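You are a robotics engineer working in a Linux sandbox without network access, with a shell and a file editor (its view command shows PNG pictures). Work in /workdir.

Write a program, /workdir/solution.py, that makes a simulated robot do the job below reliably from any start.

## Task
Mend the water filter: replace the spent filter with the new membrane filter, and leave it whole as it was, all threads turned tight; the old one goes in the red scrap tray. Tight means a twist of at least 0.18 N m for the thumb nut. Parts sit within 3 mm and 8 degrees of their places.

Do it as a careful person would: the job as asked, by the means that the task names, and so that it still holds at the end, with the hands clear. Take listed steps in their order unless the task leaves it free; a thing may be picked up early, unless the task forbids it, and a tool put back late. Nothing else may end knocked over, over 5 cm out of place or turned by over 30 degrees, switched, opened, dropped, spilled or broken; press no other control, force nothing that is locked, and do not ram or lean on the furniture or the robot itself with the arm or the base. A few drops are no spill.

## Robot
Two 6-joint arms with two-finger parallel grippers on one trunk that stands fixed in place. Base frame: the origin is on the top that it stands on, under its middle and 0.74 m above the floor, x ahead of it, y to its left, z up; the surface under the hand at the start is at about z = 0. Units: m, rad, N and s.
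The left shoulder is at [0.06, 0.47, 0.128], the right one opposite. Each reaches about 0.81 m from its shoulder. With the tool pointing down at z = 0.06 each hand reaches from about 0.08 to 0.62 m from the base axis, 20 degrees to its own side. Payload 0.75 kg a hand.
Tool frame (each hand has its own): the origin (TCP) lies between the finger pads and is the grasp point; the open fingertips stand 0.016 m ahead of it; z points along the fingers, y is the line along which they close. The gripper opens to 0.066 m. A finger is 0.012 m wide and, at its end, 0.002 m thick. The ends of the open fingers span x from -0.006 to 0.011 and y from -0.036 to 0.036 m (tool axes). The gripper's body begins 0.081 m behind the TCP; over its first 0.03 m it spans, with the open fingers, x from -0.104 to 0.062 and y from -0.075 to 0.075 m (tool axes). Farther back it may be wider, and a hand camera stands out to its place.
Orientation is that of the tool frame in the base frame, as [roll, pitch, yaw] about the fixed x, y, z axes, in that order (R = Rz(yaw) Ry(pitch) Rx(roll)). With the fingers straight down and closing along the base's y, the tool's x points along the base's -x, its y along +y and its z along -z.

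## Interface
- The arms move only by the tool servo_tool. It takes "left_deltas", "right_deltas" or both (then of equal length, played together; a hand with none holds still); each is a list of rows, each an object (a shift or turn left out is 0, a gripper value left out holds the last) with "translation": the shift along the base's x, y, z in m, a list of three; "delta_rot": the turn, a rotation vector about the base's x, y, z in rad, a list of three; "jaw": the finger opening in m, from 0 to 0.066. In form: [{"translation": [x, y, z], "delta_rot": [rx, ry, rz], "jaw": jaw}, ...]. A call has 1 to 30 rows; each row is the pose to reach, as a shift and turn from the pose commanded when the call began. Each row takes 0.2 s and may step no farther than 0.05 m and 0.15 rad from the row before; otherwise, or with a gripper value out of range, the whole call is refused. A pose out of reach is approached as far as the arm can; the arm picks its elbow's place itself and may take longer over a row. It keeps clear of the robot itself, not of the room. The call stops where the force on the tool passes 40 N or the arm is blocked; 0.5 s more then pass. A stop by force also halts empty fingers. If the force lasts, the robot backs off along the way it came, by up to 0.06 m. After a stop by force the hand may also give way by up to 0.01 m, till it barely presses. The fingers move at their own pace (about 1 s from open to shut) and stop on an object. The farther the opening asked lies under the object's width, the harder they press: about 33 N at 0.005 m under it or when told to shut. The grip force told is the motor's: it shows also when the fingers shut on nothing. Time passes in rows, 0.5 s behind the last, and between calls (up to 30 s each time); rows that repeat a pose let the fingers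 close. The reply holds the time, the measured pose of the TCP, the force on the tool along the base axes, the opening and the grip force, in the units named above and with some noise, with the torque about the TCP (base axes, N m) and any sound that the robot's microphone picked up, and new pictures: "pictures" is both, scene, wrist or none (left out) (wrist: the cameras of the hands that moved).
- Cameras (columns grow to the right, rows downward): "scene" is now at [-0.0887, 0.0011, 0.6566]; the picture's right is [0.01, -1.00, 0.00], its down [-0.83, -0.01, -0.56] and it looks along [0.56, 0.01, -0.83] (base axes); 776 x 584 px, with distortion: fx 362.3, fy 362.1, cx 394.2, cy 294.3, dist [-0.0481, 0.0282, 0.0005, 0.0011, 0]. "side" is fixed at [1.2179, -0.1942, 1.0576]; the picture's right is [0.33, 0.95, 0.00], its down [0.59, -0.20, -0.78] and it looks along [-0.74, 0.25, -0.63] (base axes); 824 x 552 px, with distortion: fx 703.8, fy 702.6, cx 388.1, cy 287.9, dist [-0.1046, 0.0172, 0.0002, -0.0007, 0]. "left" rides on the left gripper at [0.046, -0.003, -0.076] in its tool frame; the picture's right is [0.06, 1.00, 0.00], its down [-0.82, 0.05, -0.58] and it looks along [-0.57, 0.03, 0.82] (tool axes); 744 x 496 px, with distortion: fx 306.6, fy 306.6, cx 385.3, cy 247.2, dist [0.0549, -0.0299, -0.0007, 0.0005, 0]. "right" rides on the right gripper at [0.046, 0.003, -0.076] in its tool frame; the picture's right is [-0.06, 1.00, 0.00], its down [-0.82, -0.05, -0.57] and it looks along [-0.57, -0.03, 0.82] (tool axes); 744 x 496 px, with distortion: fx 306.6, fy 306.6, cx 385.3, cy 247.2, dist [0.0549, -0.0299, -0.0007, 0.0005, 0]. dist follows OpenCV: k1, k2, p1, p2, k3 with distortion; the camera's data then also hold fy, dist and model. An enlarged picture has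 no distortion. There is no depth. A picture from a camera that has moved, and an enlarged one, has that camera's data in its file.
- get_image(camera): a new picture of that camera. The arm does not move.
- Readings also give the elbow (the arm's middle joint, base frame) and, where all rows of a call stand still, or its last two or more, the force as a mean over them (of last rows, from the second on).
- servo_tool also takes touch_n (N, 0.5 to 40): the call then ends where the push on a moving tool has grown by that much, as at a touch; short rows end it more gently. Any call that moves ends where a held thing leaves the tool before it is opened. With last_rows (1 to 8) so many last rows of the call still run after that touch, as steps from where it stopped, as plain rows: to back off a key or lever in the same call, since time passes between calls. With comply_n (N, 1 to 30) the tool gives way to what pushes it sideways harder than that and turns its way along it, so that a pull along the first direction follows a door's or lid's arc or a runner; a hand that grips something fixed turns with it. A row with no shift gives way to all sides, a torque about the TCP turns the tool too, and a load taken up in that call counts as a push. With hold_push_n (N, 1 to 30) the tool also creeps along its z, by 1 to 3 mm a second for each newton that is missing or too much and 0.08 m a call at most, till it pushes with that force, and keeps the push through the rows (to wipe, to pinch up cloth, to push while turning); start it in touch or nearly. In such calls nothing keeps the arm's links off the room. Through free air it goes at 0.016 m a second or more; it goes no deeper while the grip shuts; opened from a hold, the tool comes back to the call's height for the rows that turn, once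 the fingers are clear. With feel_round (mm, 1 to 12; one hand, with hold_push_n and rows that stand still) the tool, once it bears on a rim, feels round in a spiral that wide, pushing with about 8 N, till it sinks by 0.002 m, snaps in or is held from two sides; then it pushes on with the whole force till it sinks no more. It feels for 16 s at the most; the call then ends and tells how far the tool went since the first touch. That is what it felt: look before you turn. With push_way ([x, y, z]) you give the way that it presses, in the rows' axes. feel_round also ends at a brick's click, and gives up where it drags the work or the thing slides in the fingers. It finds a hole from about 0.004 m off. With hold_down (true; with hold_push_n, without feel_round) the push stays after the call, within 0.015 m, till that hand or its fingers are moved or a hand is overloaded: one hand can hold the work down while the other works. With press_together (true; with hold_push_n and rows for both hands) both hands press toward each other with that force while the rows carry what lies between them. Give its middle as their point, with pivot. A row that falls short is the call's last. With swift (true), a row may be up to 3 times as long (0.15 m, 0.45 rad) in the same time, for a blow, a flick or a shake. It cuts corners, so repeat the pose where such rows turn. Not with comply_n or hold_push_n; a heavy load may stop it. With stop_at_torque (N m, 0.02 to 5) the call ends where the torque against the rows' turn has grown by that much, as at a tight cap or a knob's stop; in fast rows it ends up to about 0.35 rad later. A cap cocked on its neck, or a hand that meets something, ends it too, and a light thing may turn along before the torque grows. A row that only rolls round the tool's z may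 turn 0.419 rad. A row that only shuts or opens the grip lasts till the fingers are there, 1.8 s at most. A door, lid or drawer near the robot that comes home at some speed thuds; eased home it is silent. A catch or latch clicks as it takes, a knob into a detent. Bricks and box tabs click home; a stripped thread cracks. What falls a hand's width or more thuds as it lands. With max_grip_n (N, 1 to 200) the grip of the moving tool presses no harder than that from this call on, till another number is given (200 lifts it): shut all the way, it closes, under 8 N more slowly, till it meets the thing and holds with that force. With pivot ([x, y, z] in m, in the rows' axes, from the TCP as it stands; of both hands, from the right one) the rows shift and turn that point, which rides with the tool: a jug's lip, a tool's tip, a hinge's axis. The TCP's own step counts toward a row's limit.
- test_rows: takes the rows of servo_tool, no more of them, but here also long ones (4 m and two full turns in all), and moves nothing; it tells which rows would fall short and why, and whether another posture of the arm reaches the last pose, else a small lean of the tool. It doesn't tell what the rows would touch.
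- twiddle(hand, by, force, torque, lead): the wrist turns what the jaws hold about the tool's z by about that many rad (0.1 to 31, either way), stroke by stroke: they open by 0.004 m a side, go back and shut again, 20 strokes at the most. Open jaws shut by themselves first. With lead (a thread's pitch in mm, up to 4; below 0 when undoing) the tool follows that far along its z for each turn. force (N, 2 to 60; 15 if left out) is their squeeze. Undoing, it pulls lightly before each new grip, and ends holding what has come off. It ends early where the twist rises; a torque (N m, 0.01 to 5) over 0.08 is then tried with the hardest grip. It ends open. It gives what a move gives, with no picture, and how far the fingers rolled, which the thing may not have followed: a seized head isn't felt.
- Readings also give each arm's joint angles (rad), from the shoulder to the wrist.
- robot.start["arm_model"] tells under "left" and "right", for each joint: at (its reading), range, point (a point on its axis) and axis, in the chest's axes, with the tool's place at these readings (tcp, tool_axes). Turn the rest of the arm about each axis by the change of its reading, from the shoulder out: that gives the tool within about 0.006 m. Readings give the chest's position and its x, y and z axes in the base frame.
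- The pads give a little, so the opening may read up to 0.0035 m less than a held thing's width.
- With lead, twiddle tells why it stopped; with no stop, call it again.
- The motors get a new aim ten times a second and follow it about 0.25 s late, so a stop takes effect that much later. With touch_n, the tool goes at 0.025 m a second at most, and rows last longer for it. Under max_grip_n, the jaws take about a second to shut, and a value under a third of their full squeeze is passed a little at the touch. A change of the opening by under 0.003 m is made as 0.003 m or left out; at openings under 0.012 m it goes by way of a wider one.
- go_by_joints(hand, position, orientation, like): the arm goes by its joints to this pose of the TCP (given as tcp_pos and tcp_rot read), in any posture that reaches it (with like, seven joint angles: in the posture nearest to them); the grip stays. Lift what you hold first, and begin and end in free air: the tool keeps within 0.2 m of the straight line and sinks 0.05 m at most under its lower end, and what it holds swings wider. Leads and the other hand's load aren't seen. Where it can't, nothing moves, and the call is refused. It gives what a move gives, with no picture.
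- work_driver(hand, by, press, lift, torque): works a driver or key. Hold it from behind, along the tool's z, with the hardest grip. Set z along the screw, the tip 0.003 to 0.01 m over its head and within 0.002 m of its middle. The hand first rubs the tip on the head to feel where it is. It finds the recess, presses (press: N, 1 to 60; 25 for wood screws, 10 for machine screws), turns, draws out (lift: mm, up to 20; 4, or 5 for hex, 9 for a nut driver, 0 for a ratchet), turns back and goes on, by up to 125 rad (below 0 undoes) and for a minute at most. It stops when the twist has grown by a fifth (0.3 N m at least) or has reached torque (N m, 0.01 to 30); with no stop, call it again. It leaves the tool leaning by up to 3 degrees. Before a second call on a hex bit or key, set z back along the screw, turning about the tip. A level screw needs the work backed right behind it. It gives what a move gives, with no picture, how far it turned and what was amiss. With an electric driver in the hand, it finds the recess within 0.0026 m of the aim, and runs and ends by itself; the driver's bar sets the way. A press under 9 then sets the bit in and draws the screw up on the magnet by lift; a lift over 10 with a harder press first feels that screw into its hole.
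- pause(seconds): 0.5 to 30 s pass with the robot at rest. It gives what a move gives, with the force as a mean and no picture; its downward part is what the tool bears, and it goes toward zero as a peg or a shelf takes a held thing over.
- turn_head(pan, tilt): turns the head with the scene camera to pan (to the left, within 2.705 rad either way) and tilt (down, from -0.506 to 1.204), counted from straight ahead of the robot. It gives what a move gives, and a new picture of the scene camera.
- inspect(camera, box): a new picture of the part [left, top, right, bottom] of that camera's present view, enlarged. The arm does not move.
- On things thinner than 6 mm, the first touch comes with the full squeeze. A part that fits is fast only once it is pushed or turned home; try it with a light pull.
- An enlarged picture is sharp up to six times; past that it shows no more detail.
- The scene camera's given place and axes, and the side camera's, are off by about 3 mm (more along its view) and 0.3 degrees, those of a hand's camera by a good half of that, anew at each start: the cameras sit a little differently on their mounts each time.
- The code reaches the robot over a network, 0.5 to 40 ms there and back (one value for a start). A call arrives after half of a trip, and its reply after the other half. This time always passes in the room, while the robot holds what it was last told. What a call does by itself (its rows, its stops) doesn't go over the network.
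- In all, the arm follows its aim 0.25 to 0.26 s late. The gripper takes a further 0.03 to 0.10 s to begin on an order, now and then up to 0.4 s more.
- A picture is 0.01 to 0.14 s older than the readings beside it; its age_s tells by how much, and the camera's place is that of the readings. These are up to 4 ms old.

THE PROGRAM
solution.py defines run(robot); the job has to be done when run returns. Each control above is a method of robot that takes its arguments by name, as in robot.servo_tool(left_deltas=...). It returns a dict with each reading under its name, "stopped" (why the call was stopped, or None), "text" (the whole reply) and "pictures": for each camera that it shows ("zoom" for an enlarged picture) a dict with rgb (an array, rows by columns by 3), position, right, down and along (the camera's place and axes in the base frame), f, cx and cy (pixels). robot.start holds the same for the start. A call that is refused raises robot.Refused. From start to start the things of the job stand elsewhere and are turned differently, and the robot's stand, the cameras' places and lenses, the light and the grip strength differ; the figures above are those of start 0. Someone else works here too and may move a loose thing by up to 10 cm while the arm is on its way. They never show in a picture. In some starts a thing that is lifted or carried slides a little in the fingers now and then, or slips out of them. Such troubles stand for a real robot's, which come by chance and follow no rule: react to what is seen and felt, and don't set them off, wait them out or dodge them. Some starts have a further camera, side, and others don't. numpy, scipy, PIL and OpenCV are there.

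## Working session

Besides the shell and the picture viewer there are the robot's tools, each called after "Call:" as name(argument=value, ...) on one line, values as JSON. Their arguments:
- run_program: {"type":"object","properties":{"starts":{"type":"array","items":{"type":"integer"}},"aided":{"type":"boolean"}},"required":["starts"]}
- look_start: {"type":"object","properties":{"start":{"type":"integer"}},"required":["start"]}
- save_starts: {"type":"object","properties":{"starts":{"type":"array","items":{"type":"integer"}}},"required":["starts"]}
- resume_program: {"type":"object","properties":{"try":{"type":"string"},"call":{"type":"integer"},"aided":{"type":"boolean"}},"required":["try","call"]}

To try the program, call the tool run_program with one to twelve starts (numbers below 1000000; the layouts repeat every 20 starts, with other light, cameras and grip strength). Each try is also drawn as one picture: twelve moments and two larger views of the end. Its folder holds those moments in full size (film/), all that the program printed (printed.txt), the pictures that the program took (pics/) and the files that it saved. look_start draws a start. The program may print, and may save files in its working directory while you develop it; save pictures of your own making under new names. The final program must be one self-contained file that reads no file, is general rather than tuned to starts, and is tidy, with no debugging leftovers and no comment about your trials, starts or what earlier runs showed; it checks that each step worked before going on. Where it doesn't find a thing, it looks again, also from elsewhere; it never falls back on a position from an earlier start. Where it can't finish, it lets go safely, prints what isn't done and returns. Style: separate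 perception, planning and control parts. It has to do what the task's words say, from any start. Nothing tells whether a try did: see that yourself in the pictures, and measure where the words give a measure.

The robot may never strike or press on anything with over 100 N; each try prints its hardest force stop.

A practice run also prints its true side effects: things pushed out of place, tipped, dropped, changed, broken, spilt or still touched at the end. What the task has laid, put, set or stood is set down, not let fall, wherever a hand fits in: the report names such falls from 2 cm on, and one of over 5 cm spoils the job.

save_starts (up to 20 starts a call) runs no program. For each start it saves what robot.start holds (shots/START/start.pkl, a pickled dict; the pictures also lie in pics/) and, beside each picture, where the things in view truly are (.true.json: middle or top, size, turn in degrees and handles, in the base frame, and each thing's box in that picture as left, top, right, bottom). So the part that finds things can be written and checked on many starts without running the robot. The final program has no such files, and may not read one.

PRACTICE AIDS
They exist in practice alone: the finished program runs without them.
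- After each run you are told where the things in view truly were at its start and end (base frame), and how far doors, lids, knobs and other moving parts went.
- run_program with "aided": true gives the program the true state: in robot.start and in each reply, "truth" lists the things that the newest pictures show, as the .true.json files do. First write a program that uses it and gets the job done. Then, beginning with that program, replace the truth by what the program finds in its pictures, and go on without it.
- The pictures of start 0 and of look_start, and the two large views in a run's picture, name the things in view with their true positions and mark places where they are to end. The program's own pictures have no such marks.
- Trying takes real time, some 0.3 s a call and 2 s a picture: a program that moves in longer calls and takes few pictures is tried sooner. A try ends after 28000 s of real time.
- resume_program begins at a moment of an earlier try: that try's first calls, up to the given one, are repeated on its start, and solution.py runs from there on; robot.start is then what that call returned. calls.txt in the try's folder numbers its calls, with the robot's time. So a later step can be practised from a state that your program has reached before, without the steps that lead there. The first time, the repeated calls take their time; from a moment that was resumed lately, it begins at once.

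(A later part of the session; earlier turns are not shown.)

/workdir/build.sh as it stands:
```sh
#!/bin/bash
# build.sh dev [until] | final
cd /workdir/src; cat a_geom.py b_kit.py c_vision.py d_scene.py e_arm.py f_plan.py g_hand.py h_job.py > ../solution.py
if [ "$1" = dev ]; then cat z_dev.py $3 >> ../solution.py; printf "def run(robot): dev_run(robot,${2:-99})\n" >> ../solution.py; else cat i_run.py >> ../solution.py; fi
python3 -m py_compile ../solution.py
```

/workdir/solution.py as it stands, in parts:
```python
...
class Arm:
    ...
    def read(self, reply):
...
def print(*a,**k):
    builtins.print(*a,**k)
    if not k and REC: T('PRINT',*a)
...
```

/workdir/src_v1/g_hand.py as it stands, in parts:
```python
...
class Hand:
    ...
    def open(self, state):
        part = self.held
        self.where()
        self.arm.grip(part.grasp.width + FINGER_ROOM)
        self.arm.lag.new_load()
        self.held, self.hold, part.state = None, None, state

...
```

```bash
cd /workdir; for s in 664 512; do echo == $s; grep -n -B8 -A22 "PRINT While" runs/030_start$s/trace.txt | cut -c1-230; done
```

```text
== 664
226-#225 t369 r look True 0.95/673 corr [0.1 -0.5 -0.3][0.1 0.2 -0.1] | clamp bar:- 0.97/215;
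227-#226 t371 r move [0.6 2.5 177.8] miss [-0.7 0.3 -0.6][-0.1 -0.2 0.1]
228-#227 t371 r look True 0.91/758 corr [-0.1 0.1 0.3][-0.1 0.1 0.1] | clamp bar:- 0.87/242;
229-#227 t371 r settle [-0.5 0.3 -0.8][-0.1 -0.3 0.3] -> [-0.5 0.3 -0.8][-0.1 -0.3 0.3]
230-#228 t373 r move [-0.0 2.8 166.9] miss [0.1 0.1 -1.2][-0.1 -0.3 0.1]
231-#228 t373 r settle [0.1 0.1 -1.2][-0.1 -0.3 0.1] -> [0.1 0.1 -1.2][-0.1 -0.3 0.1]
232-#230 t374 r grip (0,) moved [-0.8 -0.2 -1.0][0.0 0.2 -0.0] w 0.0376
233-#231 t377      !! servo_tool stopped in row 5 (right hand): the held thing left the tool; the commanded pose is now the measured one None
234:#231 t377 PRINT While trying to lift the clamp bar off: the right arm was stopped in row 5 (right hand): the held thing left the tool; the commanded pose is now the measured one.
235-#233 t378 r grip (0,) moved [0.0 -0.1 -0.2][-0.0 -0.0 -0.0] w 0.0
236-#234 t380 r grip (0.0531,) moved [0.1 -0.1 -0.1][-0.0 -0.0 -0.1] w 0.0532
237-#235 t381 r move [-1.0 1.4 223.3] miss [0.8 0.9 3.5][0.3 -0.1 -0.2]
238-#237 t387 r go [-80.1 -317.4 299.9] miss [-0.4 0.0 0.1][0.1 -0.0 0.0] q [ 0.53 -0.48  1.79 -0.06  1.82  0.5 ] lean 0
239-#240 t387    find True fitted clamp bar:-
240-#240 t387    recovered
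241-#241 t398 r go [-1.4 0.7 208.1] miss [1.0 0.8 2.0][0.2 0.0 0.1] q [ 1.04  0.49  0.95 -0.06  1.7  -0.56] lean 0
242-#242 t398 r look True 0.93/743 corr [-0.4 -0.3 -0.0][-0.1 0.1 -0.0] | clamp bar:- 0.95/265;
243-#243 t400 r move [-0.4 2.2 182.7] miss [-0.6 -0.5 -5.6][-0.4 0.3 -0.2]
244-#244 t400 r look True 0.94/783 corr [0.2 0.0 -0.1][-0.0 0.1 -0.0] | clamp bar:- 0.95/259;
245-#247 t403 r settle [-0.7 -0.7 -5.1][-0.4 0.2 -0.1] -> [-0.2 -0.4 1.8][0.4 -0.3 -0.1]
246-#248 t404 r move [-0.1 2.5 167.8] miss [-0.8 -0.9 -2.0][-0.3 0.2 -0.2]
247-#249 t405 r settle [-0.8 -0.9 -2.0][-0.3 0.2 -0.2] -> [-0.3 -0.2 0.6][0.2 -0.1 0.2]
248-#251 t407 r grip (0,) moved [-0.1 0.5 0.3][0.2 -0.0 -0.0] w 0.0376
249-#252 t409 r move [-0.4 2.6 180.6] miss [-0.2 -0.1 2.5][0.2 0.1 -0.1]
250-#253 t411 r move [-0.5 3.3 197.2] miss [-0.2 -0.8 3.5][0.1 -0.0 -0.1]
251-#254 t412 r move [-0.6 2.0 216.5] miss [-0.1 0.5 1.8][0.3 0.0 0.1]
252-#255 t412 r look True 0.98/264 corr [0.0 -0.2 -0.1][-0.0 0.1 -0.0] | clamp bar:- 0.95/433; hold [0.1 -0.0 -0.2][0.1 0.4 0.1]
253-#256 t417 r go [-120.4 -29.1 67.6] miss [0.7 1.5 3.5][0.2 0.0 0.2] q [ 1.25  0.29  1.74 -0.05  1.1  -0.35] lean 0
254-#257 t417 r look True 0.80/265 corr [0.3 -0.4 -0.0][0.1 -0.0 -0.0] | clamp bar:- 0.99/451; hold [0.1 0.1 -0.2][-0.5 0.4 0.1]
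255-#258 t421 r move [-120.2 -28.6 29.6] miss [0.4 1.0 0.5][0.5 -0.1 0.1]
256-#259 t421 r look True 0.92/205 corr [-0.2 -0.3 0.0][0.0 0.0 0.1] | clamp bar:- 0.98/444; hold [0.1 0.2 -0.3][-1.0 0.5 0.2]
== 512
225-#223 t370 r look True 0.94/673 corr [0.0 0.2 -0.2][0.0 0.2 -0.1] | clamp bar:- 0.95/215;
226-#224 t372 r move [0.3 0.4 181.1] miss [-0.4 0.9 -3.4][-0.5 0.4 -0.3]
227-#225 t372 r look True 0.90/678 corr [-0.2 0.0 -0.1][-0.0 0.1 -0.0] | clamp bar:- 0.90/218;
228-#226 t373 r settle [-0.3 0.8 -3.2][-0.5 0.3 -0.3] -> [-0.4 0.8 -1.5][-0.4 0.0 0.1]
229-#227 t374 r move [0.6 0.3 164.5] miss [-0.6 0.9 1.6][-0.1 0.2 -0.1]
230-#235 t382 r settle [-0.6 0.9 1.6][-0.1 0.2 -0.1] -> [-1.3 0.8 -0.6][-0.7 0.2 0.1]
231-#237 t384 r grip (0,) moved [-0.5 -0.8 -0.0][-0.2 0.2 0.0] w 0.0376
232-#238 t386      !! servo_tool stopped in row 5 (right hand): the held thing left the tool; the commanded pose is now the measured one None
233:#238 t386 PRINT While trying to lift the clamp bar off: the right arm was stopped in row 5 (right hand): the held thing left the tool; the commanded pose is now the measured one.
234-#240 t388 r grip (0,) moved [0.1 -0.1 -0.1][-0.0 -0.0 0.0] w 0.0
235-#241 t389 r grip (0.0531,) moved [-0.0 -0.1 -0.1][-0.1 -0.0 -0.0] w 0.053
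236-#242 t390 r move [0.8 -2.3 224.4] miss [0.3 0.7 3.8][0.3 -0.2 0.0]
237-#244 t397 r go [-82.7 -366.6 300.1] miss [0.4 -0.2 -0.1][0.2 -0.2 0.0] q [ 0.5  -0.48  1.79  0.02  1.84  0.52] lean 0
238-#247 t397    find True fitted clamp bar:-
239-#247 t397    recovered
240-#248 t407 r go [0.6 -0.8 209.2] miss [-0.1 0.7 1.4][0.3 0.1 0.0] q [ 1.02  0.55  0.85  0.11  1.6  -0.52] lean 10
241-#249 t407 r look True 0.90/690 corr [-0.6 0.2 -0.4][0.0 0.2 -0.0] | clamp bar:- 0.91/240;
242-#250 t409 r move [-0.3 -1.5 180.2] miss [-0.2 1.6 -2.6][-0.1 0.2 -0.2]
243-#251 t409 r look True 0.91/712 corr [-0.0 0.3 0.1][0.0 0.1 0.0] | clamp bar:- 0.89/236;
244-#252 t410 r settle [-0.1 1.3 -2.6][-0.1 0.1 -0.2] -> [-0.3 -0.3 0.7][-0.3 -0.1 -0.2]
245-#253 t411 r move [0.3 0.7 166.6] miss [-0.8 -0.6 -0.4][-0.3 -0.1 0.0]
246-#255 t413 r settle [-0.8 -0.7 -0.4][-0.3 -0.1 0.0] -> [0.4 -0.0 -0.4][-0.2 -0.5 -0.0]
247-#257 t416 r grip (0,) moved [0.2 -0.1 1.1][0.0 0.1 0.0] w 0.0376
248-#258 t417 r move [-0.6 0.6 179.6] miss [-0.1 -0.7 5.7][0.6 -0.4 0.1]
249-#259 t419 r move [-1.3 0.9 201.5] miss [0.7 -1.0 1.3][0.0 -0.1 0.2]
250-#260 t421 r move [-1.6 1.7 212.7] miss [1.0 -1.8 7.8][0.6 -0.3 0.2]
251-#261 t422 r push 3.0 moved [0.1 0.4 4.0][0.5 -0.4 -0.0] [-1.5 2.1 216.6] F [13.3, 21.6, 4.6] w 0.0376
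252-#262 t422 r look True 0.99/255 corr [-0.0 -0.3 -0.1][0.0 0.1 -0.1] | clamp bar:- 0.96/375; hold [0.4 -0.1 0.2][0.2 6.8 0.3]
253-#263 t426 r go [-119.0 -33.1 69.6] miss [-0.5 1.5 4.0][0.8 0.1 -0.4] q [ 1.2   0.27  1.79  0.17  0.83 -0.45] lean 16
254-#264 t426 r look True 0.81/207 corr [-1.2 -0.0 0.1][0.1 0.1 0.1] | clamp bar:- 0.97/377; hold [0.3 0.1 -0.3][-0.3 7.4 0.2]
255-#265 t430 r move [-119.7 -31.5 33.2] miss [0.1 -0.2 -1.2][-0.1 0.2 -0.1]
```

```bash
cd /workdir; grep -n -B10 -A16 "PRINT While" runs/030_start644/trace.txt | cut -c1-230
```

```text
299-#300 t485 r move [7.2 -33.0 174.2] miss [-0.3 0.2 -0.5][-0.1 0.1 -0.0]
300-#301 t486 r push -3.0 moved [0.1 0.2 -3.0][-0.2 0.2 -0.0] [7.3 -32.9 171.2] F [-3.2, -3.5, 4.5] w 0.0151
301-#302 t488 r push -3.0 moved [0.0 -0.0 0.0][0.0 0.0 -0.0] [7.3 -32.9 171.2] F [0.1, 0.4, 9.4] w 0.0151
302-#303 t489 r push -5.0 moved [0.0 0.0 -0.1][-0.0 0.0 -0.0] [7.3 -32.9 171.1] F [2.8, 4.8, 16.7] w 0.0151
303-#304 t490 r push -8.0 moved [-0.2 0.4 0.0][0.1 0.0 -0.0] [7.1 -32.5 171.1] F [-1.6, 1.1, 17.5] w 0.0151
304-#305 t490 r look True 0.80/608 corr [-0.2 -0.0 -0.1][0.0 -0.0 0.0] | new filter:- 0.61/65; hold [-5.9 -0.3 0.1][0.1 -2.8 0.0]
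305-#307 t492 r grip (0.032,) moved [-0.3 -0.1 0.0][-0.0 0.0 0.0] w 0.0322
306-#308 t493 r move [6.0 -33.4 217.0] miss [0.8 0.9 -0.9][-0.2 0.1 -0.1]
307-#309 t493 r look True 0.77/804 corr [0.0 0.1 -0.2][-0.0 0.0 0.0] | new filter:- 0.15/17;
308-#310 t493 r look True 0.79/820 corr [0.1 0.1 0.0][-0.0 0.0 -0.0] | new filter:- 0.13/14;
309:#310 t493 PRINT While trying to put the new filter in: the new filter is not seen in its place.
310-#311 t496 r move [5.8 -34.3 265.6] miss [0.2 0.8 -3.8][-0.3 0.2 -0.3]
311-#312 t499 r go [-86.8 -313.9 301.9] miss [2.0 -1.6 -1.9][-0.1 -0.1 -0.2] q [ 0.56 -0.49  1.79 -0.05  1.83  0.53] lean 0
312-#315 t499    find True fitted new filter:-
313-#315 t499    label +-22 new filter:-
314-#315 t499    recovered
315-#316 t510 r go [3.3 -31.5 213.1] miss [-1.0 -0.8 2.1][0.2 -0.1 -0.2] q [ 0.99  0.39  1.09 -0.06  1.66  1.04] lean 0
316-#317 t510 r look True 0.81/755 corr [-0.1 -0.2 -0.4][-0.0 -0.1 -0.0] | new filter:- 0.81/99;
317-#318 t512 r move [1.6 -31.3 191.1] miss [0.5 -0.9 1.1][0.0 0.1 -0.0]
318-#319 t512 r look True 0.81/708 corr [0.1 -0.1 -0.1][-0.1 -0.1 -0.0] | new filter:- 0.85/118;
319-#319 t512 r settle [0.2 -0.8 1.2][0.1 0.1 0.0] -> [0.2 -0.8 1.2][0.1 0.1 0.0]
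320-#320 t514 r move [2.3 -31.7 172.9] miss [-0.3 -0.5 -2.7][-0.1 0.2 0.1]
321-#321 t515 r settle [-0.4 -0.6 -2.7][-0.1 0.2 0.1] -> [0.5 0.1 -1.2][0.2 -0.1 -0.3]
322-#323 t517 r grip (0,) moved [-0.2 -0.2 -1.1][-0.1 0.1 -0.0] w 0.0151
323-#324 t518 r push -3.0 moved [0.0 0.0 -0.1][-0.0 0.0 -0.0] [1.3 -32.5 170.2] F [2.3, 1.1, 12.2] w 0.0151
324-#325 t519 r push -5.0 moved [0.1 0.1 0.0][0.1 -0.0 -0.0] [1.4 -32.4 170.2] F [2.1, 3.6, 18.2] w 0.0151
325-#326 t520 r push -8.0 moved [-0.0 -0.0 -0.0][0.1 -0.1 -0.0] [1.4 -32.4 170.2] F [-2.2, -3.0, 15.3] w 0.0151
--
703-#723 t1044 l look True 0.89/399 corr [-0.2 0.1 0.2][0.0 -0.1 0.0] | left pipe link:- 0.75/69; hold [-0.5 -0.1 -0.6][0.2 -1.5 -0.4]
704-#725 t1046 l grip (0.031,) moved [0.2 -0.5 2.0][-0.1 -0.1 0.0] w 0.0307
705-#726 t1048 l move [1.5 59.3 230.6] miss [-1.6 1.4 1.3][0.0 0.1 0.2]
706-#727 t1048 l look True 0.91/633 corr [-0.0 -0.1 -0.0][-0.1 0.0 -0.0] | left pipe link:- 0.79/103;
707-#728 t1049 checkpoint 15
708-#728 t1049 ===== 15 push the right pipe link on
709-#729 t1055 l go [-86.4 425.1 299.1] miss [0.4 -0.9 0.9][-0.0 0.1 0.0] q [ 0.53 -0.49  1.8  -0.02  1.82  0.5 ] lean 0
710-#731 t1064 r go [-212.9 -215.7 73.5] miss [0.9 -2.2 -1.5][-0.5 0.0 -0.3] q [ 1.37 -0.35  2.48 -0.05  1.   -0.25] lean 1
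711-#732 t1064 r look True 0.61/206 corr [-0.4 -0.1 -0.2][0.0 0.0 -0.0] | right pipe link:- 0.09/13;
712-#733 t1064 r look True 0.62/207 corr [0.0 -0.3 -0.1][-0.0 -0.0 -0.0] | right pipe link:- 0.09/13;
713:#733 t1064 PRINT While trying to push the right pipe link on: the right pipe link is not seen in its place.
714-#734 t1066 r move [-213.2 -215.2 115.9] miss [-0.2 -0.9 2.3][0.3 -0.0 -0.1]
715-#735 t1072 r go [-87.5 -315.2 300.2] miss [1.5 -0.6 -0.2][-0.1 -0.1 -0.1] q [ 0.56 -0.49  1.79 -0.05  1.83  0.52] lean 0
716-#738 t1072    find True loose right pipe link:-
717-#738 t1072    recovered
718-#739 t1089 r go [-233.7 -142.2 71.3] miss [0.8 -0.4 0.7][-0.2 0.3 0.1] q [ 1.5  -0.11  2.25 -0.06  0.98  0.09] lean 0
719-#740 t1089 r look True 0.89/347 corr [-0.7 1.1 0.2][0.1 -0.0 0.2] | right pipe link:- 0.95/141;
720-#741 t1090 r move [-233.9 -143.7 54.6] miss [1.4 -0.2 -0.6][0.1 -0.1 -0.0]
721-#742 t1090 r look True 0.97/363 corr [0.1 -0.2 0.2][0.0 0.0 0.0] | right pipe link:- 0.98/165;
722-#742 t1090 r settle [1.4 -0.2 -0.8][0.1 -0.1 -0.0] -> [1.4 -0.2 -0.8][0.1 -0.1 -0.0]
723-#743 t1092 r move [-231.6 -142.4 27.1] miss [-0.7 -1.6 -0.1][0.1 0.0 -0.1]
724-#744 t1093 r settle [-0.8 -1.6 -0.1][0.1 0.0 -0.1] -> [0.5 -0.3 -0.0][0.4 -0.4 0.3]
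725-#746 t1095 r grip (0,) moved [-0.1 0.3 0.2][-0.0 -0.1 0.0] w 0.0115
726-#747 t1097 r move [-233.6 -143.4 71.3] miss [0.7 -0.0 0.8][0.1 -0.1 0.0]
727-#748 t1097 r look True 0.90/175 corr [-0.3 0.2 -0.1][0.0 0.0 0.0] | right pipe link:- 0.90/92; hold [-0.0 0.1 -0.0][0.0 0.0 0.1]
728-#749 t1102 r go [-0.1 -60.0 222.8] miss [0.0 -0.3 1.3][0.1 0.1 -0.2] q [ 0.97  0.3   1.19 -0.06  1.65 -0.66] lean 1
729-#750 t1102 r look True 0.93/401 corr [-0.5 0.1 0.1][0.1 0.1 -0.0] | new filter:- 1.00/7; green filter:- 0.94/15; right pipe link:- 0.99/81; hold [-0.0 0.0 -0.2][-0.0 -0.0 0.3]
```

```bash
cd /workdir; sed -n 262,308p runs/030_start644/trace.txt | cut -c1-200; cp runs/030_start644/log.pkl /tmp/ 2>/dev/null; OMP_NUM_THREADS=1 python3 relook.py 030_start644 288 305 309 317 | cut -c1-400
```

```text
#266 t433 l look True 0.91/408 corr [-0.2 -0.6 0.2][-0.1 0.0 0.0] | spent filter:- 0.79/92; hold [0.9 0.3 -0.4][-0.1 0.5 0.0]
#267 t440 l go [-9.7 269.8 201.4] miss [-1.7 -0.1 2.7][-0.4 -0.1 0.1] q [ 0.71 -0.31  2.08  0.2   0.87 -0.46] lean 30
#268 t440 l look True 0.93/522 corr [-0.7 0.6 -0.1][-0.0 0.1 0.0] | scrap tray:- 1.00/48; spent filter:- 0.67/85; hold [1.5 0.1 -0.7][-0.0 0.7 -0.0]
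#269 t442 l move [-12.2 272.4 164.0] miss [0.2 -1.3 -0.9][0.1 0.2 0.1]
#270 t442 l look True 0.91/522 corr [-0.2 0.1 0.2][-0.0 0.0 -0.0] | spent filter:- 0.70/91; hold [1.3 0.0 -0.6][0.0 0.6 -0.0]
#270 t442 l settle [-0.1 -1.0 -1.2][0.2 0.2 0.1] -> [-0.1 -1.0 -1.2][0.2 0.2 0.1]
#271 t445 l push -3.0 moved [-0.8 1.2 -2.0][0.4 0.4 -0.1] [-13.4 273.6 162.3] F [-0.4, -0.3, 2.0] w 0.0151
#272 t446 l push -3.0 moved [-1.5 0.7 -2.8][0.4 0.6 -0.1] [-14.9 274.3 159.5] F [0.3, 1.1, 3.3] w 0.0151
#273 t447 l push -3.0 moved [-0.4 0.2 -0.1][0.1 0.1 -0.1] [-15.3 274.5 159.4] F [-2.0, 1.9, 0.5] w 0.0151
#274 t448 l push -4.5 moved [-0.3 0.3 0.0][0.2 -0.0 -0.1] [-15.6 274.8 159.4] F [-2.2, 0.3, 4.9] w 0.0151
#276 t450 l grip (0.032,) moved [0.9 0.7 0.0][0.2 -0.1 0.2] w 0.0322
#277 t451 l move [-14.3 276.9 208.1] miss [-0.2 -1.3 -3.7][0.3 0.4 0.1]
#278 t451 l look True 0.87/671 corr [0.1 0.0 -0.2][-0.0 0.1 -0.0] | spent filter:- 0.53/64;
#279 t453 checkpoint 7
#279 t453 ===== 7 put the new filter in
#280 t457 l go [-83.9 424.6 300.0] miss [-1.7 0.9 -0.0][0.0 0.1 -0.0] q [ 0.54 -0.48  1.79 -0.02  1.82  0.51] lean 0
#281 t461 r go [-19.4 -298.9 220.2] miss [0.8 0.1 -2.2][0.1 0.4 0.2] q [ 0.48 -0.3   1.91 -0.06  1.51 -0.93] lean 0
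#282 t461 r look True 0.95/948 corr [1.2 0.0 1.3][0.1 0.2 0.0] | new filter:- 0.96/82;
#282 t461    label +-0 new filter:-
#283 t466 r go [-7.6 -259.9 200.6] miss [-0.3 -0.1 0.4][-0.0 0.1 -0.0] q [ 0.58 -0.2   1.89 -0.06  1.44  0.54] lean 0
#284 t466 r look True 0.91/515 corr [0.2 -0.6 -0.2][0.1 -0.1 0.0] | new filter:- 0.98/113;
#285 t468 r move [-8.9 -260.7 177.8] miss [0.7 0.3 0.2][0.0 0.1 0.2]
#286 t468 r look True 0.91/515 corr [0.3 0.1 -0.1][0.1 -0.0 -0.0] | new filter:- 0.89/118;
#286 t468 r settle [0.4 0.1 0.3][-0.1 0.1 0.2] -> [0.4 0.1 0.3][-0.1 0.1 0.2]
#287 t469 r move [-8.0 -260.6 156.3] miss [-0.1 -0.0 -0.3][-0.1 0.1 0.1]
#287 t469 r settle [-0.1 -0.0 -0.3][-0.1 0.1 0.1] -> [-0.1 -0.0 -0.3][-0.1 0.1 0.1]
#289 t471 r grip (0,) moved [0.3 0.2 -0.1][-0.1 -0.2 -0.0] w 0.0151
#290 t473 r move [-7.0 -261.3 200.1] miss [-0.7 0.9 1.1][0.3 -0.4 -0.2]
#291 t473 r look True 0.92/394 corr [-0.1 -0.5 0.0][0.0 0.0 0.0] | new filter:- 0.79/79; hold [-0.7 0.4 0.1][-0.2 -0.4 0.0]
#292 t479 r go [3.0 -30.0 209.2] miss [0.1 -1.5 5.3][0.7 -0.3 -0.2] q [ 1.    0.4   1.08 -0.06  1.66  0.96] lean 1
#293 t479 r look True 0.80/717 corr [-0.5 0.3 -0.5][-0.1 -0.1 -0.1] | new filter:- 0.72/71; hold [-1.1 0.5 0.0][-0.2 -0.6 -0.0]
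#294 t480 r move [5.0 -32.0 194.0] miss [-2.1 0.2 -0.6][0.1 0.1 0.0]
#295 t480 r look True 0.73/585 corr [-0.1 0.0 0.1][-0.0 -0.0 -0.0] | new filter:- 0.55/56; hold [-3.6 0.8 0.1][-0.4 -1.7 -0.0]
#296 t482 r settle [-4.9 0.4 -0.6][-0.0 1.3 0.0] -> [-0.6 0.6 1.0][-0.0 0.5 0.1]
#297 t483 r push -3.0 moved [0.9 0.7 -5.2][-0.4 0.3 -0.0] [3.6 -31.8 187.2] F [-3.9, -6.2, -3.0] w 0.0151
#298 t484 r push -3.0 moved [0.4 0.4 -4.5][-0.4 0.3 -0.0] [4.0 -31.4 182.7] F [-2.4, -3.5, -0.7] w 0.0151
#299 t484 r look True 0.79/616 corr [-0.0 0.0 0.1][-0.0 -0.1 0.1] | new filter:- 0.80/69; hold [-5.4 0.3 0.1][-0.1 -2.6 0.0]
#300 t485 r move [7.2 -33.0 174.2] miss [-0.3 0.2 -0.5][-0.1 0.1 -0.0]
#301 t486 r push -3.0 moved [0.1 0.2 -3.0][-0.2 0.2 -0.0] [7.3 -32.9 171.2] F [-3.2, -3.5, 4.5] w 0.0151
#302 t488 r push -3.0 moved [0.0 -0.0 0.0][0.0 0.0 -0.0] [7.3 -32.9 171.2] F [0.1, 0.4, 9.4] w 0.0151
#303 t489 r push -5.0 moved [0.0 0.0 -0.1][-0.0 0.0 -0.0] [7.3 -32.9 171.1] F [2.8, 4.8, 16.7] w 0.0151
#304 t490 r push -8.0 moved [-0.2 0.4 0.0][0.1 0.0 -0.0] [7.1 -32.5 171.1] F [-1.6, 1.1, 17.5] w 0.0151
#305 t490 r look True 0.80/608 corr [-0.2 -0.0 -0.1][0.0 -0.0 0.0] | new filter:- 0.61/65; hold [-5.9 -0.3 0.1][0.1 -2.8 0.0]
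#307 t492 r grip (0.032,) moved [-0.3 -0.1 0.0][-0.0 0.0 0.0] w 0.0322
#308 t493 r move [6.0 -33.4 217.0] miss [0.8 0.9 -0.9][-0.2 0.1 -0.1]
#309 t493 r look True 0.77/804 corr [0.0 0.1 -0.2][-0.0 0.0 0.0] | new filter:- 0.15/17;
#310 t493 r look True 0.79/820 corr [0.1 0.1 0.0][-0.0 0.0 -0.0] | new filter:- 0.13/14;Traceback (most recent call last):
  File "/workdir/relook.py", line 31, in <module>
    job,h,view,parts=prepare(ctx,n); pre=h.arm.pose
                     ~~~~~~~^^^^^^^
  File "/workdir/relook.py", line 26, in prepare
    L,K,F=ctx; _,side,names,st=K[n]; job=Job(F); restore(job,st); h=job.hands[side]
                               ~^^^
KeyError: 288
```

```bash
cd /workdir; OMP_NUM_THREADS=1 python3 relook.py 030_start644 293 295 305 309 | cut -c1-500
```

```text
293 True [-0.5 0.3 -0.5][-0.1 -0.1 -0.1] [('board', 0.8850574712643678, 154), ('rack', 0.9217687074829932, 271), ('scrap tray', 0.2, 4), ('new filter', 0.7171717171717171, 71), ('white filter', 0.8070175438596491, 92), ('blue filter', 0.6692913385826772, 85), ('green filter', 0.6363636363636364, 77), ('right stud', 0.6938775510204082, 34)]
295 True [-0.1 0.0 0.1][-0.0 -0.0 -0.0] [('board', 0.8636363636363636, 133), ('rack', 0.8375, 201), ('scrap tray', 0.2857142857142857, 2), ('new filter', 0.5544554455445545, 56), ('white filter', 0.75, 63), ('blue filter', 0.6029411764705882, 82), ('green filter', 0.532258064516129, 66), ('right stud', 0.7169811320754716, 38)]
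305 True [-0.2 -0.0 -0.1][0.0 -0.0 0.0] [('board', 0.8728813559322034, 103), ('rack', 0.941717791411043, 307), ('new filter', 0.6132075471698113, 65), ('white filter', 0.7674418604651163, 33), ('blue filter', 0.632, 79), ('green filter', 0.5470085470085471, 64), ('right stud', 0.7857142857142857, 22)]
309 True [0.0 0.1 -0.2][-0.0 0.0 0.0] [('board', 0.9425837320574163, 197), ('rack', 0.9379310344827586, 272), ('scrap tray', 0.14285714285714285, 3), ('new filter', 0.15454545454545454, 17), ('white filter', 0.8303571428571429, 93), ('blue filter', 0.8235294117647058, 112), ('green filter', 0.6638655462184874, 79), ('right stud', 0.7380952380952381, 31)]
```

View /workdir/v/relook.png

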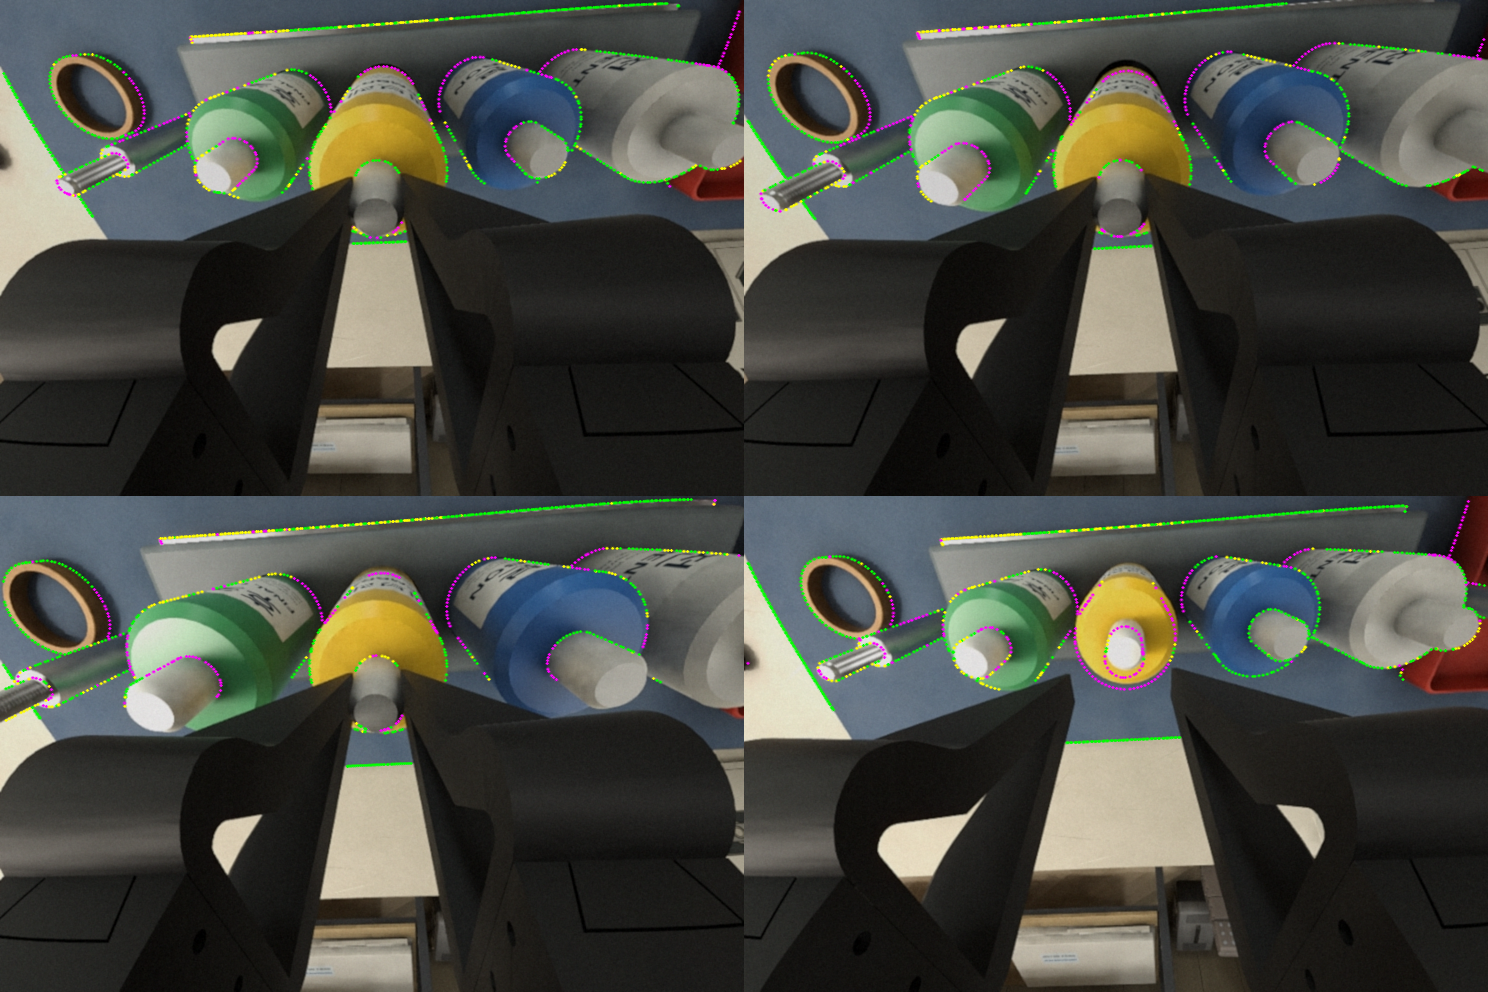

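```bash
cd /workdir; for d in runs/030_start*; do echo "$d: $(awk '/===== 7/,/===== 9/' $d/trace.txt | grep -o 'new filter:- [0-9./]*; hold.*' | sed -E 's/new filter:- ([0-9.]*)\/[0-9]*; hold \[([^ ]*) [^ ]* [^ ]*\]\[[^ ]* ([^ ]*) .*/\1:\2,\3/' | tr '\n' ' ')"; done; for d in runs/030_start*; do echo -n "$d: "; awk '/=====/{s=$4} /MISSED/{m[s]++} END{for(k in m) printf "step %s: %d  ",k,m[k]; print ""}' $d/trace.txt; done; grep -c "look False" runs/030_start*/trace.txt
```

```text
runs/030_start134: 0.74:-0.2,-0.0 0.87:0.7,0.4 0.92:-0.4,-0.1 0.91:-0.7,-0.3 0.88:-0.9,-0.4 
runs/030_start500: 0.86:-0.7,-0.3 0.84:-0.7,-0.3 0.85:-0.8,-0.3 0.76:-1.4,-0.6 0.74:-2.1,-0.9 
runs/030_start505: 0.71:-0.2,-0.1 0.64:-0.3,-0.2 0.59:0.8,0.4 0.66:0.8,0.4 0.70:0.6,0.3 
runs/030_start512: 0.76:-0.7,-0.2 0.92:-0.9,-0.2 0.80:0.1,0.3 0.81:-1.0,-0.3 0.76:-2.2,-0.8 
runs/030_start604: 0.78:-0.0,-0.0 0.69:0.9,0.4 0.75:1.2,0.5 0.67:0.7,0.3 0.70:1.4,0.5 
runs/030_start617: 0.86:-0.2,-0.1 0.66:0.2,0.1 0.63:0.1,0.1 0.76:0.1,0.1 0.73:-1.1,-0.4 
runs/030_start624: 0.73:-0.1,-0.1 0.81:-0.3,-0.3 0.73:-0.4,-0.3 0.63:-1.1,-0.6 0.68:-1.8,-0.9 
runs/030_start640: 0.92:-0.8,-0.4 0.94:-0.7,-0.3 0.72:0.2,0.1 0.74:0.5,0.3 0.80:0.0,0.0 0.76:-0.4,-0.2 
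runs/030_start644: 0.79:-0.7,-0.4 0.72:-1.1,-0.6 0.55:-3.6,-1.7 0.80:-5.4,-2.6 0.61:-5.9,-2.8 0.74:0.4,0.2 
runs/030_start664: 0.66:-0.3,-0.2 0.69:-0.3,-0.2 0.75:-0.4,-0.2 0.81:-2.8,-1.3 0.82:-1.3,-0.6 
runs/030_start665: 0.78:-1.0,-0.5 0.79:-0.5,-0.3 0.78:-0.3,-0.2 0.88:-0.9,-0.5 0.82:-1.0,-0.6 
runs/030_start679: 0.77:-0.0,0.0 0.73:0.2,0.1 0.72:0.7,0.4 0.79:0.2,0.2 0.83:-0.2,-0.0 
runs/030_start134: 
runs/030_start500: 
runs/030_start505: 
runs/030_start512: step 12: 1  
runs/030_start604: 
runs/030_start617: 
runs/030_start624: 
runs/030_start640: step 9: 1  
runs/030_start644: 
runs/030_start664: 
runs/030_start665: 
runs/030_start679: 
runs/030_start134/trace.txt:6
runs/030_start500/trace.txt:6
runs/030_start505/trace.txt:6
runs/030_start512/trace.txt:6
runs/030_start604/trace.txt:4
runs/030_start617/trace.txt:6
runs/030_start624/trace.txt:7
runs/030_start640/trace.txt:6
runs/030_start644/trace.txt:7
runs/030_start664/trace.txt:2
runs/030_start665/trace.txt:6
runs/030_start679/trace.txt:6
```

```bash
cd /workdir; for d in runs/030_start134 runs/030_start644 runs/030_start624; do awk '/=====/{s=$4} /look False/{print s": "$0}' $d/trace.txt | cut -c1-170; echo; done; for d in runs/030_start*; do echo -n "$d: "; grep -o "!! [a-z_]* None .*" $d/trace.txt | sort | uniq -c | tr '\n' ';' | sed 's/  */ /g; s/!! servo_tool None//g'; echo; done
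```

```text
3: #133 t222 l look False 0.06/9 corr [0.0 0.0 0.0][0.0 0.0 0.0] | left thumb nut:- 0.79/58; hold [-0.2 0.2 0.1][-0.1 0.4 -0.0]
3: #135 t225 l look False 0.00/0 corr [0.0 0.0 0.0][0.0 0.0 0.0] | left thumb nut:- 0.82/58; hold [-0.1 0.2 0.1][-0.0 0.4 -0.0]
3: #144 t235 l look False 0.23/46 corr [0.0 0.0 0.0][0.0 0.0 0.0] | left thumb nut:- 0.78/46;
12: #502 t762 l look False 0.24/49 corr [0.0 0.0 0.0][0.0 0.0 0.0] | left thumb nut:- 0.79/49;
12: #504 t764 l look False 0.29/64 corr [0.0 0.0 0.0][0.0 0.0 0.0] | left thumb nut:- 0.77/64;
12: #509 t771 l look False 0.00/0 corr [0.0 0.0 0.0][0.0 0.0 0.0] | left thumb nut:- 0.78/54; hold [0.3 -0.0 0.1][-0.0 0.3 -0.0]

3: #133 t222 l look False 0.00/0 corr [0.0 0.0 0.0][0.0 0.0 0.0] | left thumb nut:- 0.77/58; hold [0.1 0.0 -0.2][-0.0 0.1 -0.0]
3: #135 t225 l look False 0.00/0 corr [0.0 0.0 0.0][0.0 0.0 0.0] | left thumb nut:- 0.78/57; hold [0.1 -0.0 -0.3][-0.0 0.3 0.0]
3: #143 t234 l look False 0.26/52 corr [0.0 0.0 0.0][0.0 0.0 0.0] | left thumb nut:- 0.84/52;
4: #213 t352 r look False 0.55/47 corr [0.0 0.0 0.0][0.0 0.0 0.0] | right thumb nut:- 0.78/57; hold [-0.1 0.0 0.4][-0.1 0.3 -0.0]
12: #543 t812 l look False 0.28/55 corr [0.0 0.0 0.0][0.0 0.0 0.0] | left thumb nut:- 0.86/55;
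12: #545 t814 l look False 0.32/69 corr [0.0 0.0 0.0][0.0 0.0 0.0] | left thumb nut:- 0.81/69;
12: #552 t823 l look False 0.00/0 corr [0.0 0.0 0.0][0.0 0.0 0.0] | left thumb nut:- 0.82/61; hold [0.4 0.0 -0.2][-0.0 0.5 0.0]

3: #143 t231 l look False 0.11/15 corr [0.0 0.0 0.0][0.0 0.0 0.0] | left thumb nut:- 0.78/57; hold [0.0 -0.0 -0.0][0.0 -0.2 0.0]
3: #145 t235 l look False 0.00/0 corr [0.0 0.0 0.0][0.0 0.0 0.0] | left thumb nut:- 0.81/60; hold [0.0 -0.0 -0.1][0.0 -0.2 0.0]
3: #153 t244 l look False 0.30/60 corr [0.0 0.0 0.0][0.0 0.0 0.0] | left thumb nut:- 0.85/52;
4: #225 t362 r look False 0.00/0 corr [0.0 0.0 0.0][0.0 0.0 0.0] | right thumb nut:- 0.81/59; hold [-0.0 -0.0 -0.1][-0.0 0.7 0.0]
12: #510 t759 l look False 0.28/56 corr [0.0 0.0 0.0][0.0 0.0 0.0] | left thumb nut:- 0.89/56;
12: #512 t763 l look False 0.30/65 corr [0.0 0.0 0.0][0.0 0.0 0.0] | left thumb nut:- 0.77/65;
12: #517 t769 l look False 0.00/0 corr [0.0 0.0 0.0][0.0 0.0 0.0] | left thumb nut:- 0.81/59; hold [0.2 0.1 -0.6][-0.0 0.1 0.0]

runs/030_start134:  2  pop; 2  snap;
runs/030_start500:  2  pop; 2  snap;
runs/030_start505:  2  pop; 2  snap;
runs/030_start512:  2  pop; 2  snap;
runs/030_start604:  2  pop; 2  snap;
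runs/030_start617:  2  pop; 2  snap;
runs/030_start624:  2  pop; 2  snap;
runs/030_start640:  2  pop; 2  snap;
runs/030_start644:  2  pop; 2  snap;
runs/030_start664:  2  pop; 2  snap;
runs/030_start665:  2  pop; 2  snap;
runs/030_start679:  2  pop; 2  snap;
```

View /workdir/runs/030_start644/film.png

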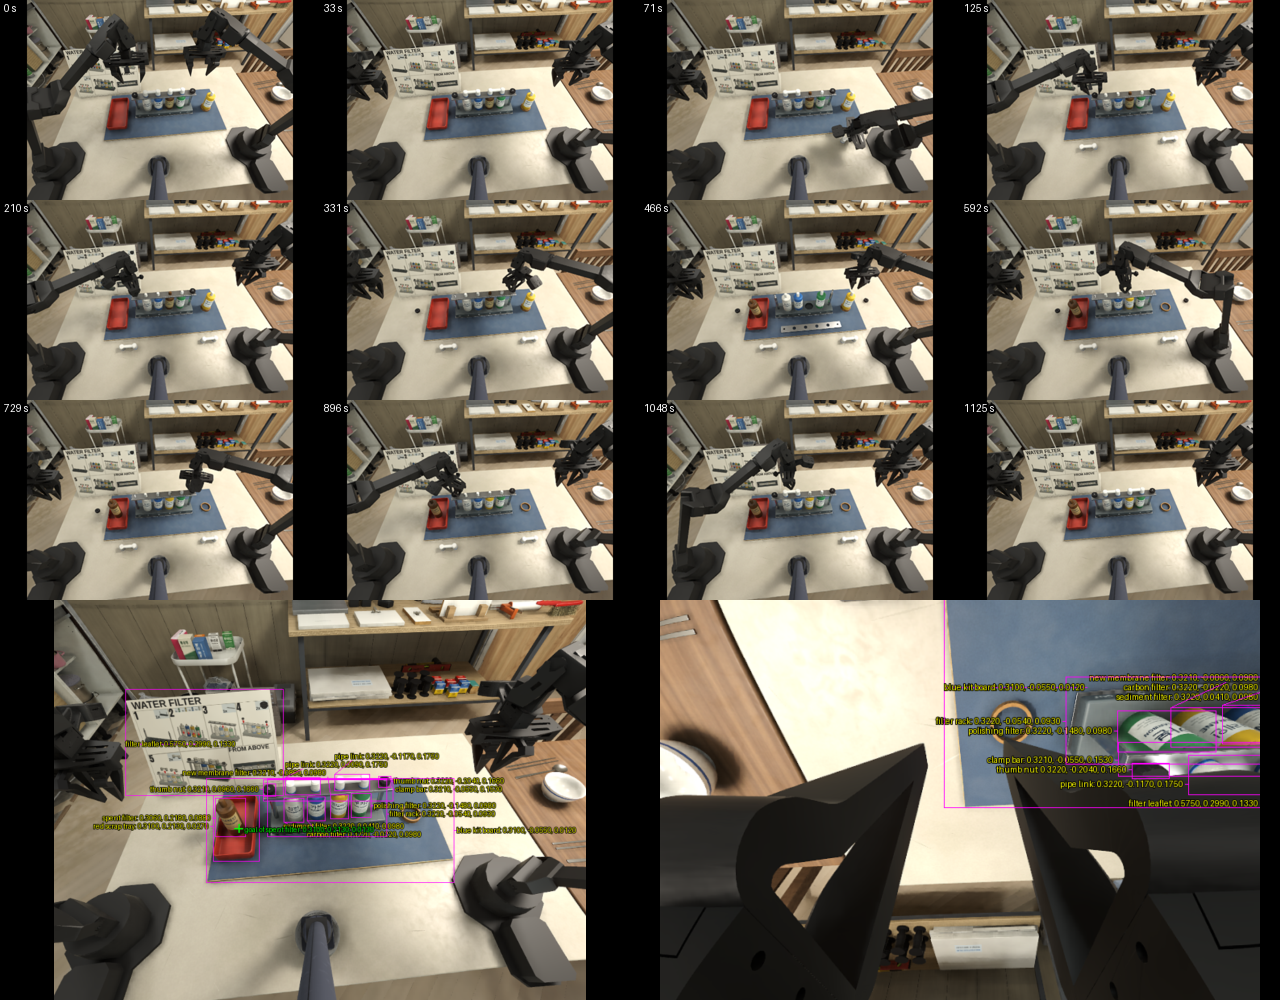

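```bash
cd /workdir; ./build.sh final; diff solution.py v/final_v12.py && echo same; awk 'length>120' solution.py | wc -l; grep -n "open(\|pickle\|truth\|import " solution.py; python3 - <<'EOF'
import ast,re,collections
s=open('/workdir/solution.py').read(); t=ast.parse(s)
names=set()
for n in ast.walk(t):
    if isinstance(n,(ast.FunctionDef,ast.ClassDef)): names.add(n.name)
for n in t.body:
    if isinstance(n,ast.Assign):
        for x in ast.walk(n.targets[0]):
            if isinstance(x,ast.Name): names.add(x.id)
print('unused',[n for n in names if len(re.findall(r'\b'+n+r'\b',s))<2])
EOF
grep -n -i "start [0-9]\|trial run\|earlier\|debug\|TODO" solution.py
```

```text
same
0
9:import collections
10:import copy
11:import itertools
13:import cv2
14:import numpy as np
15:from scipy.optimize import linear_sum_assignment
16:from scipy.spatial import ConvexHull
17:from scipy.spatial.transform import Rotation
unused ['run']
```

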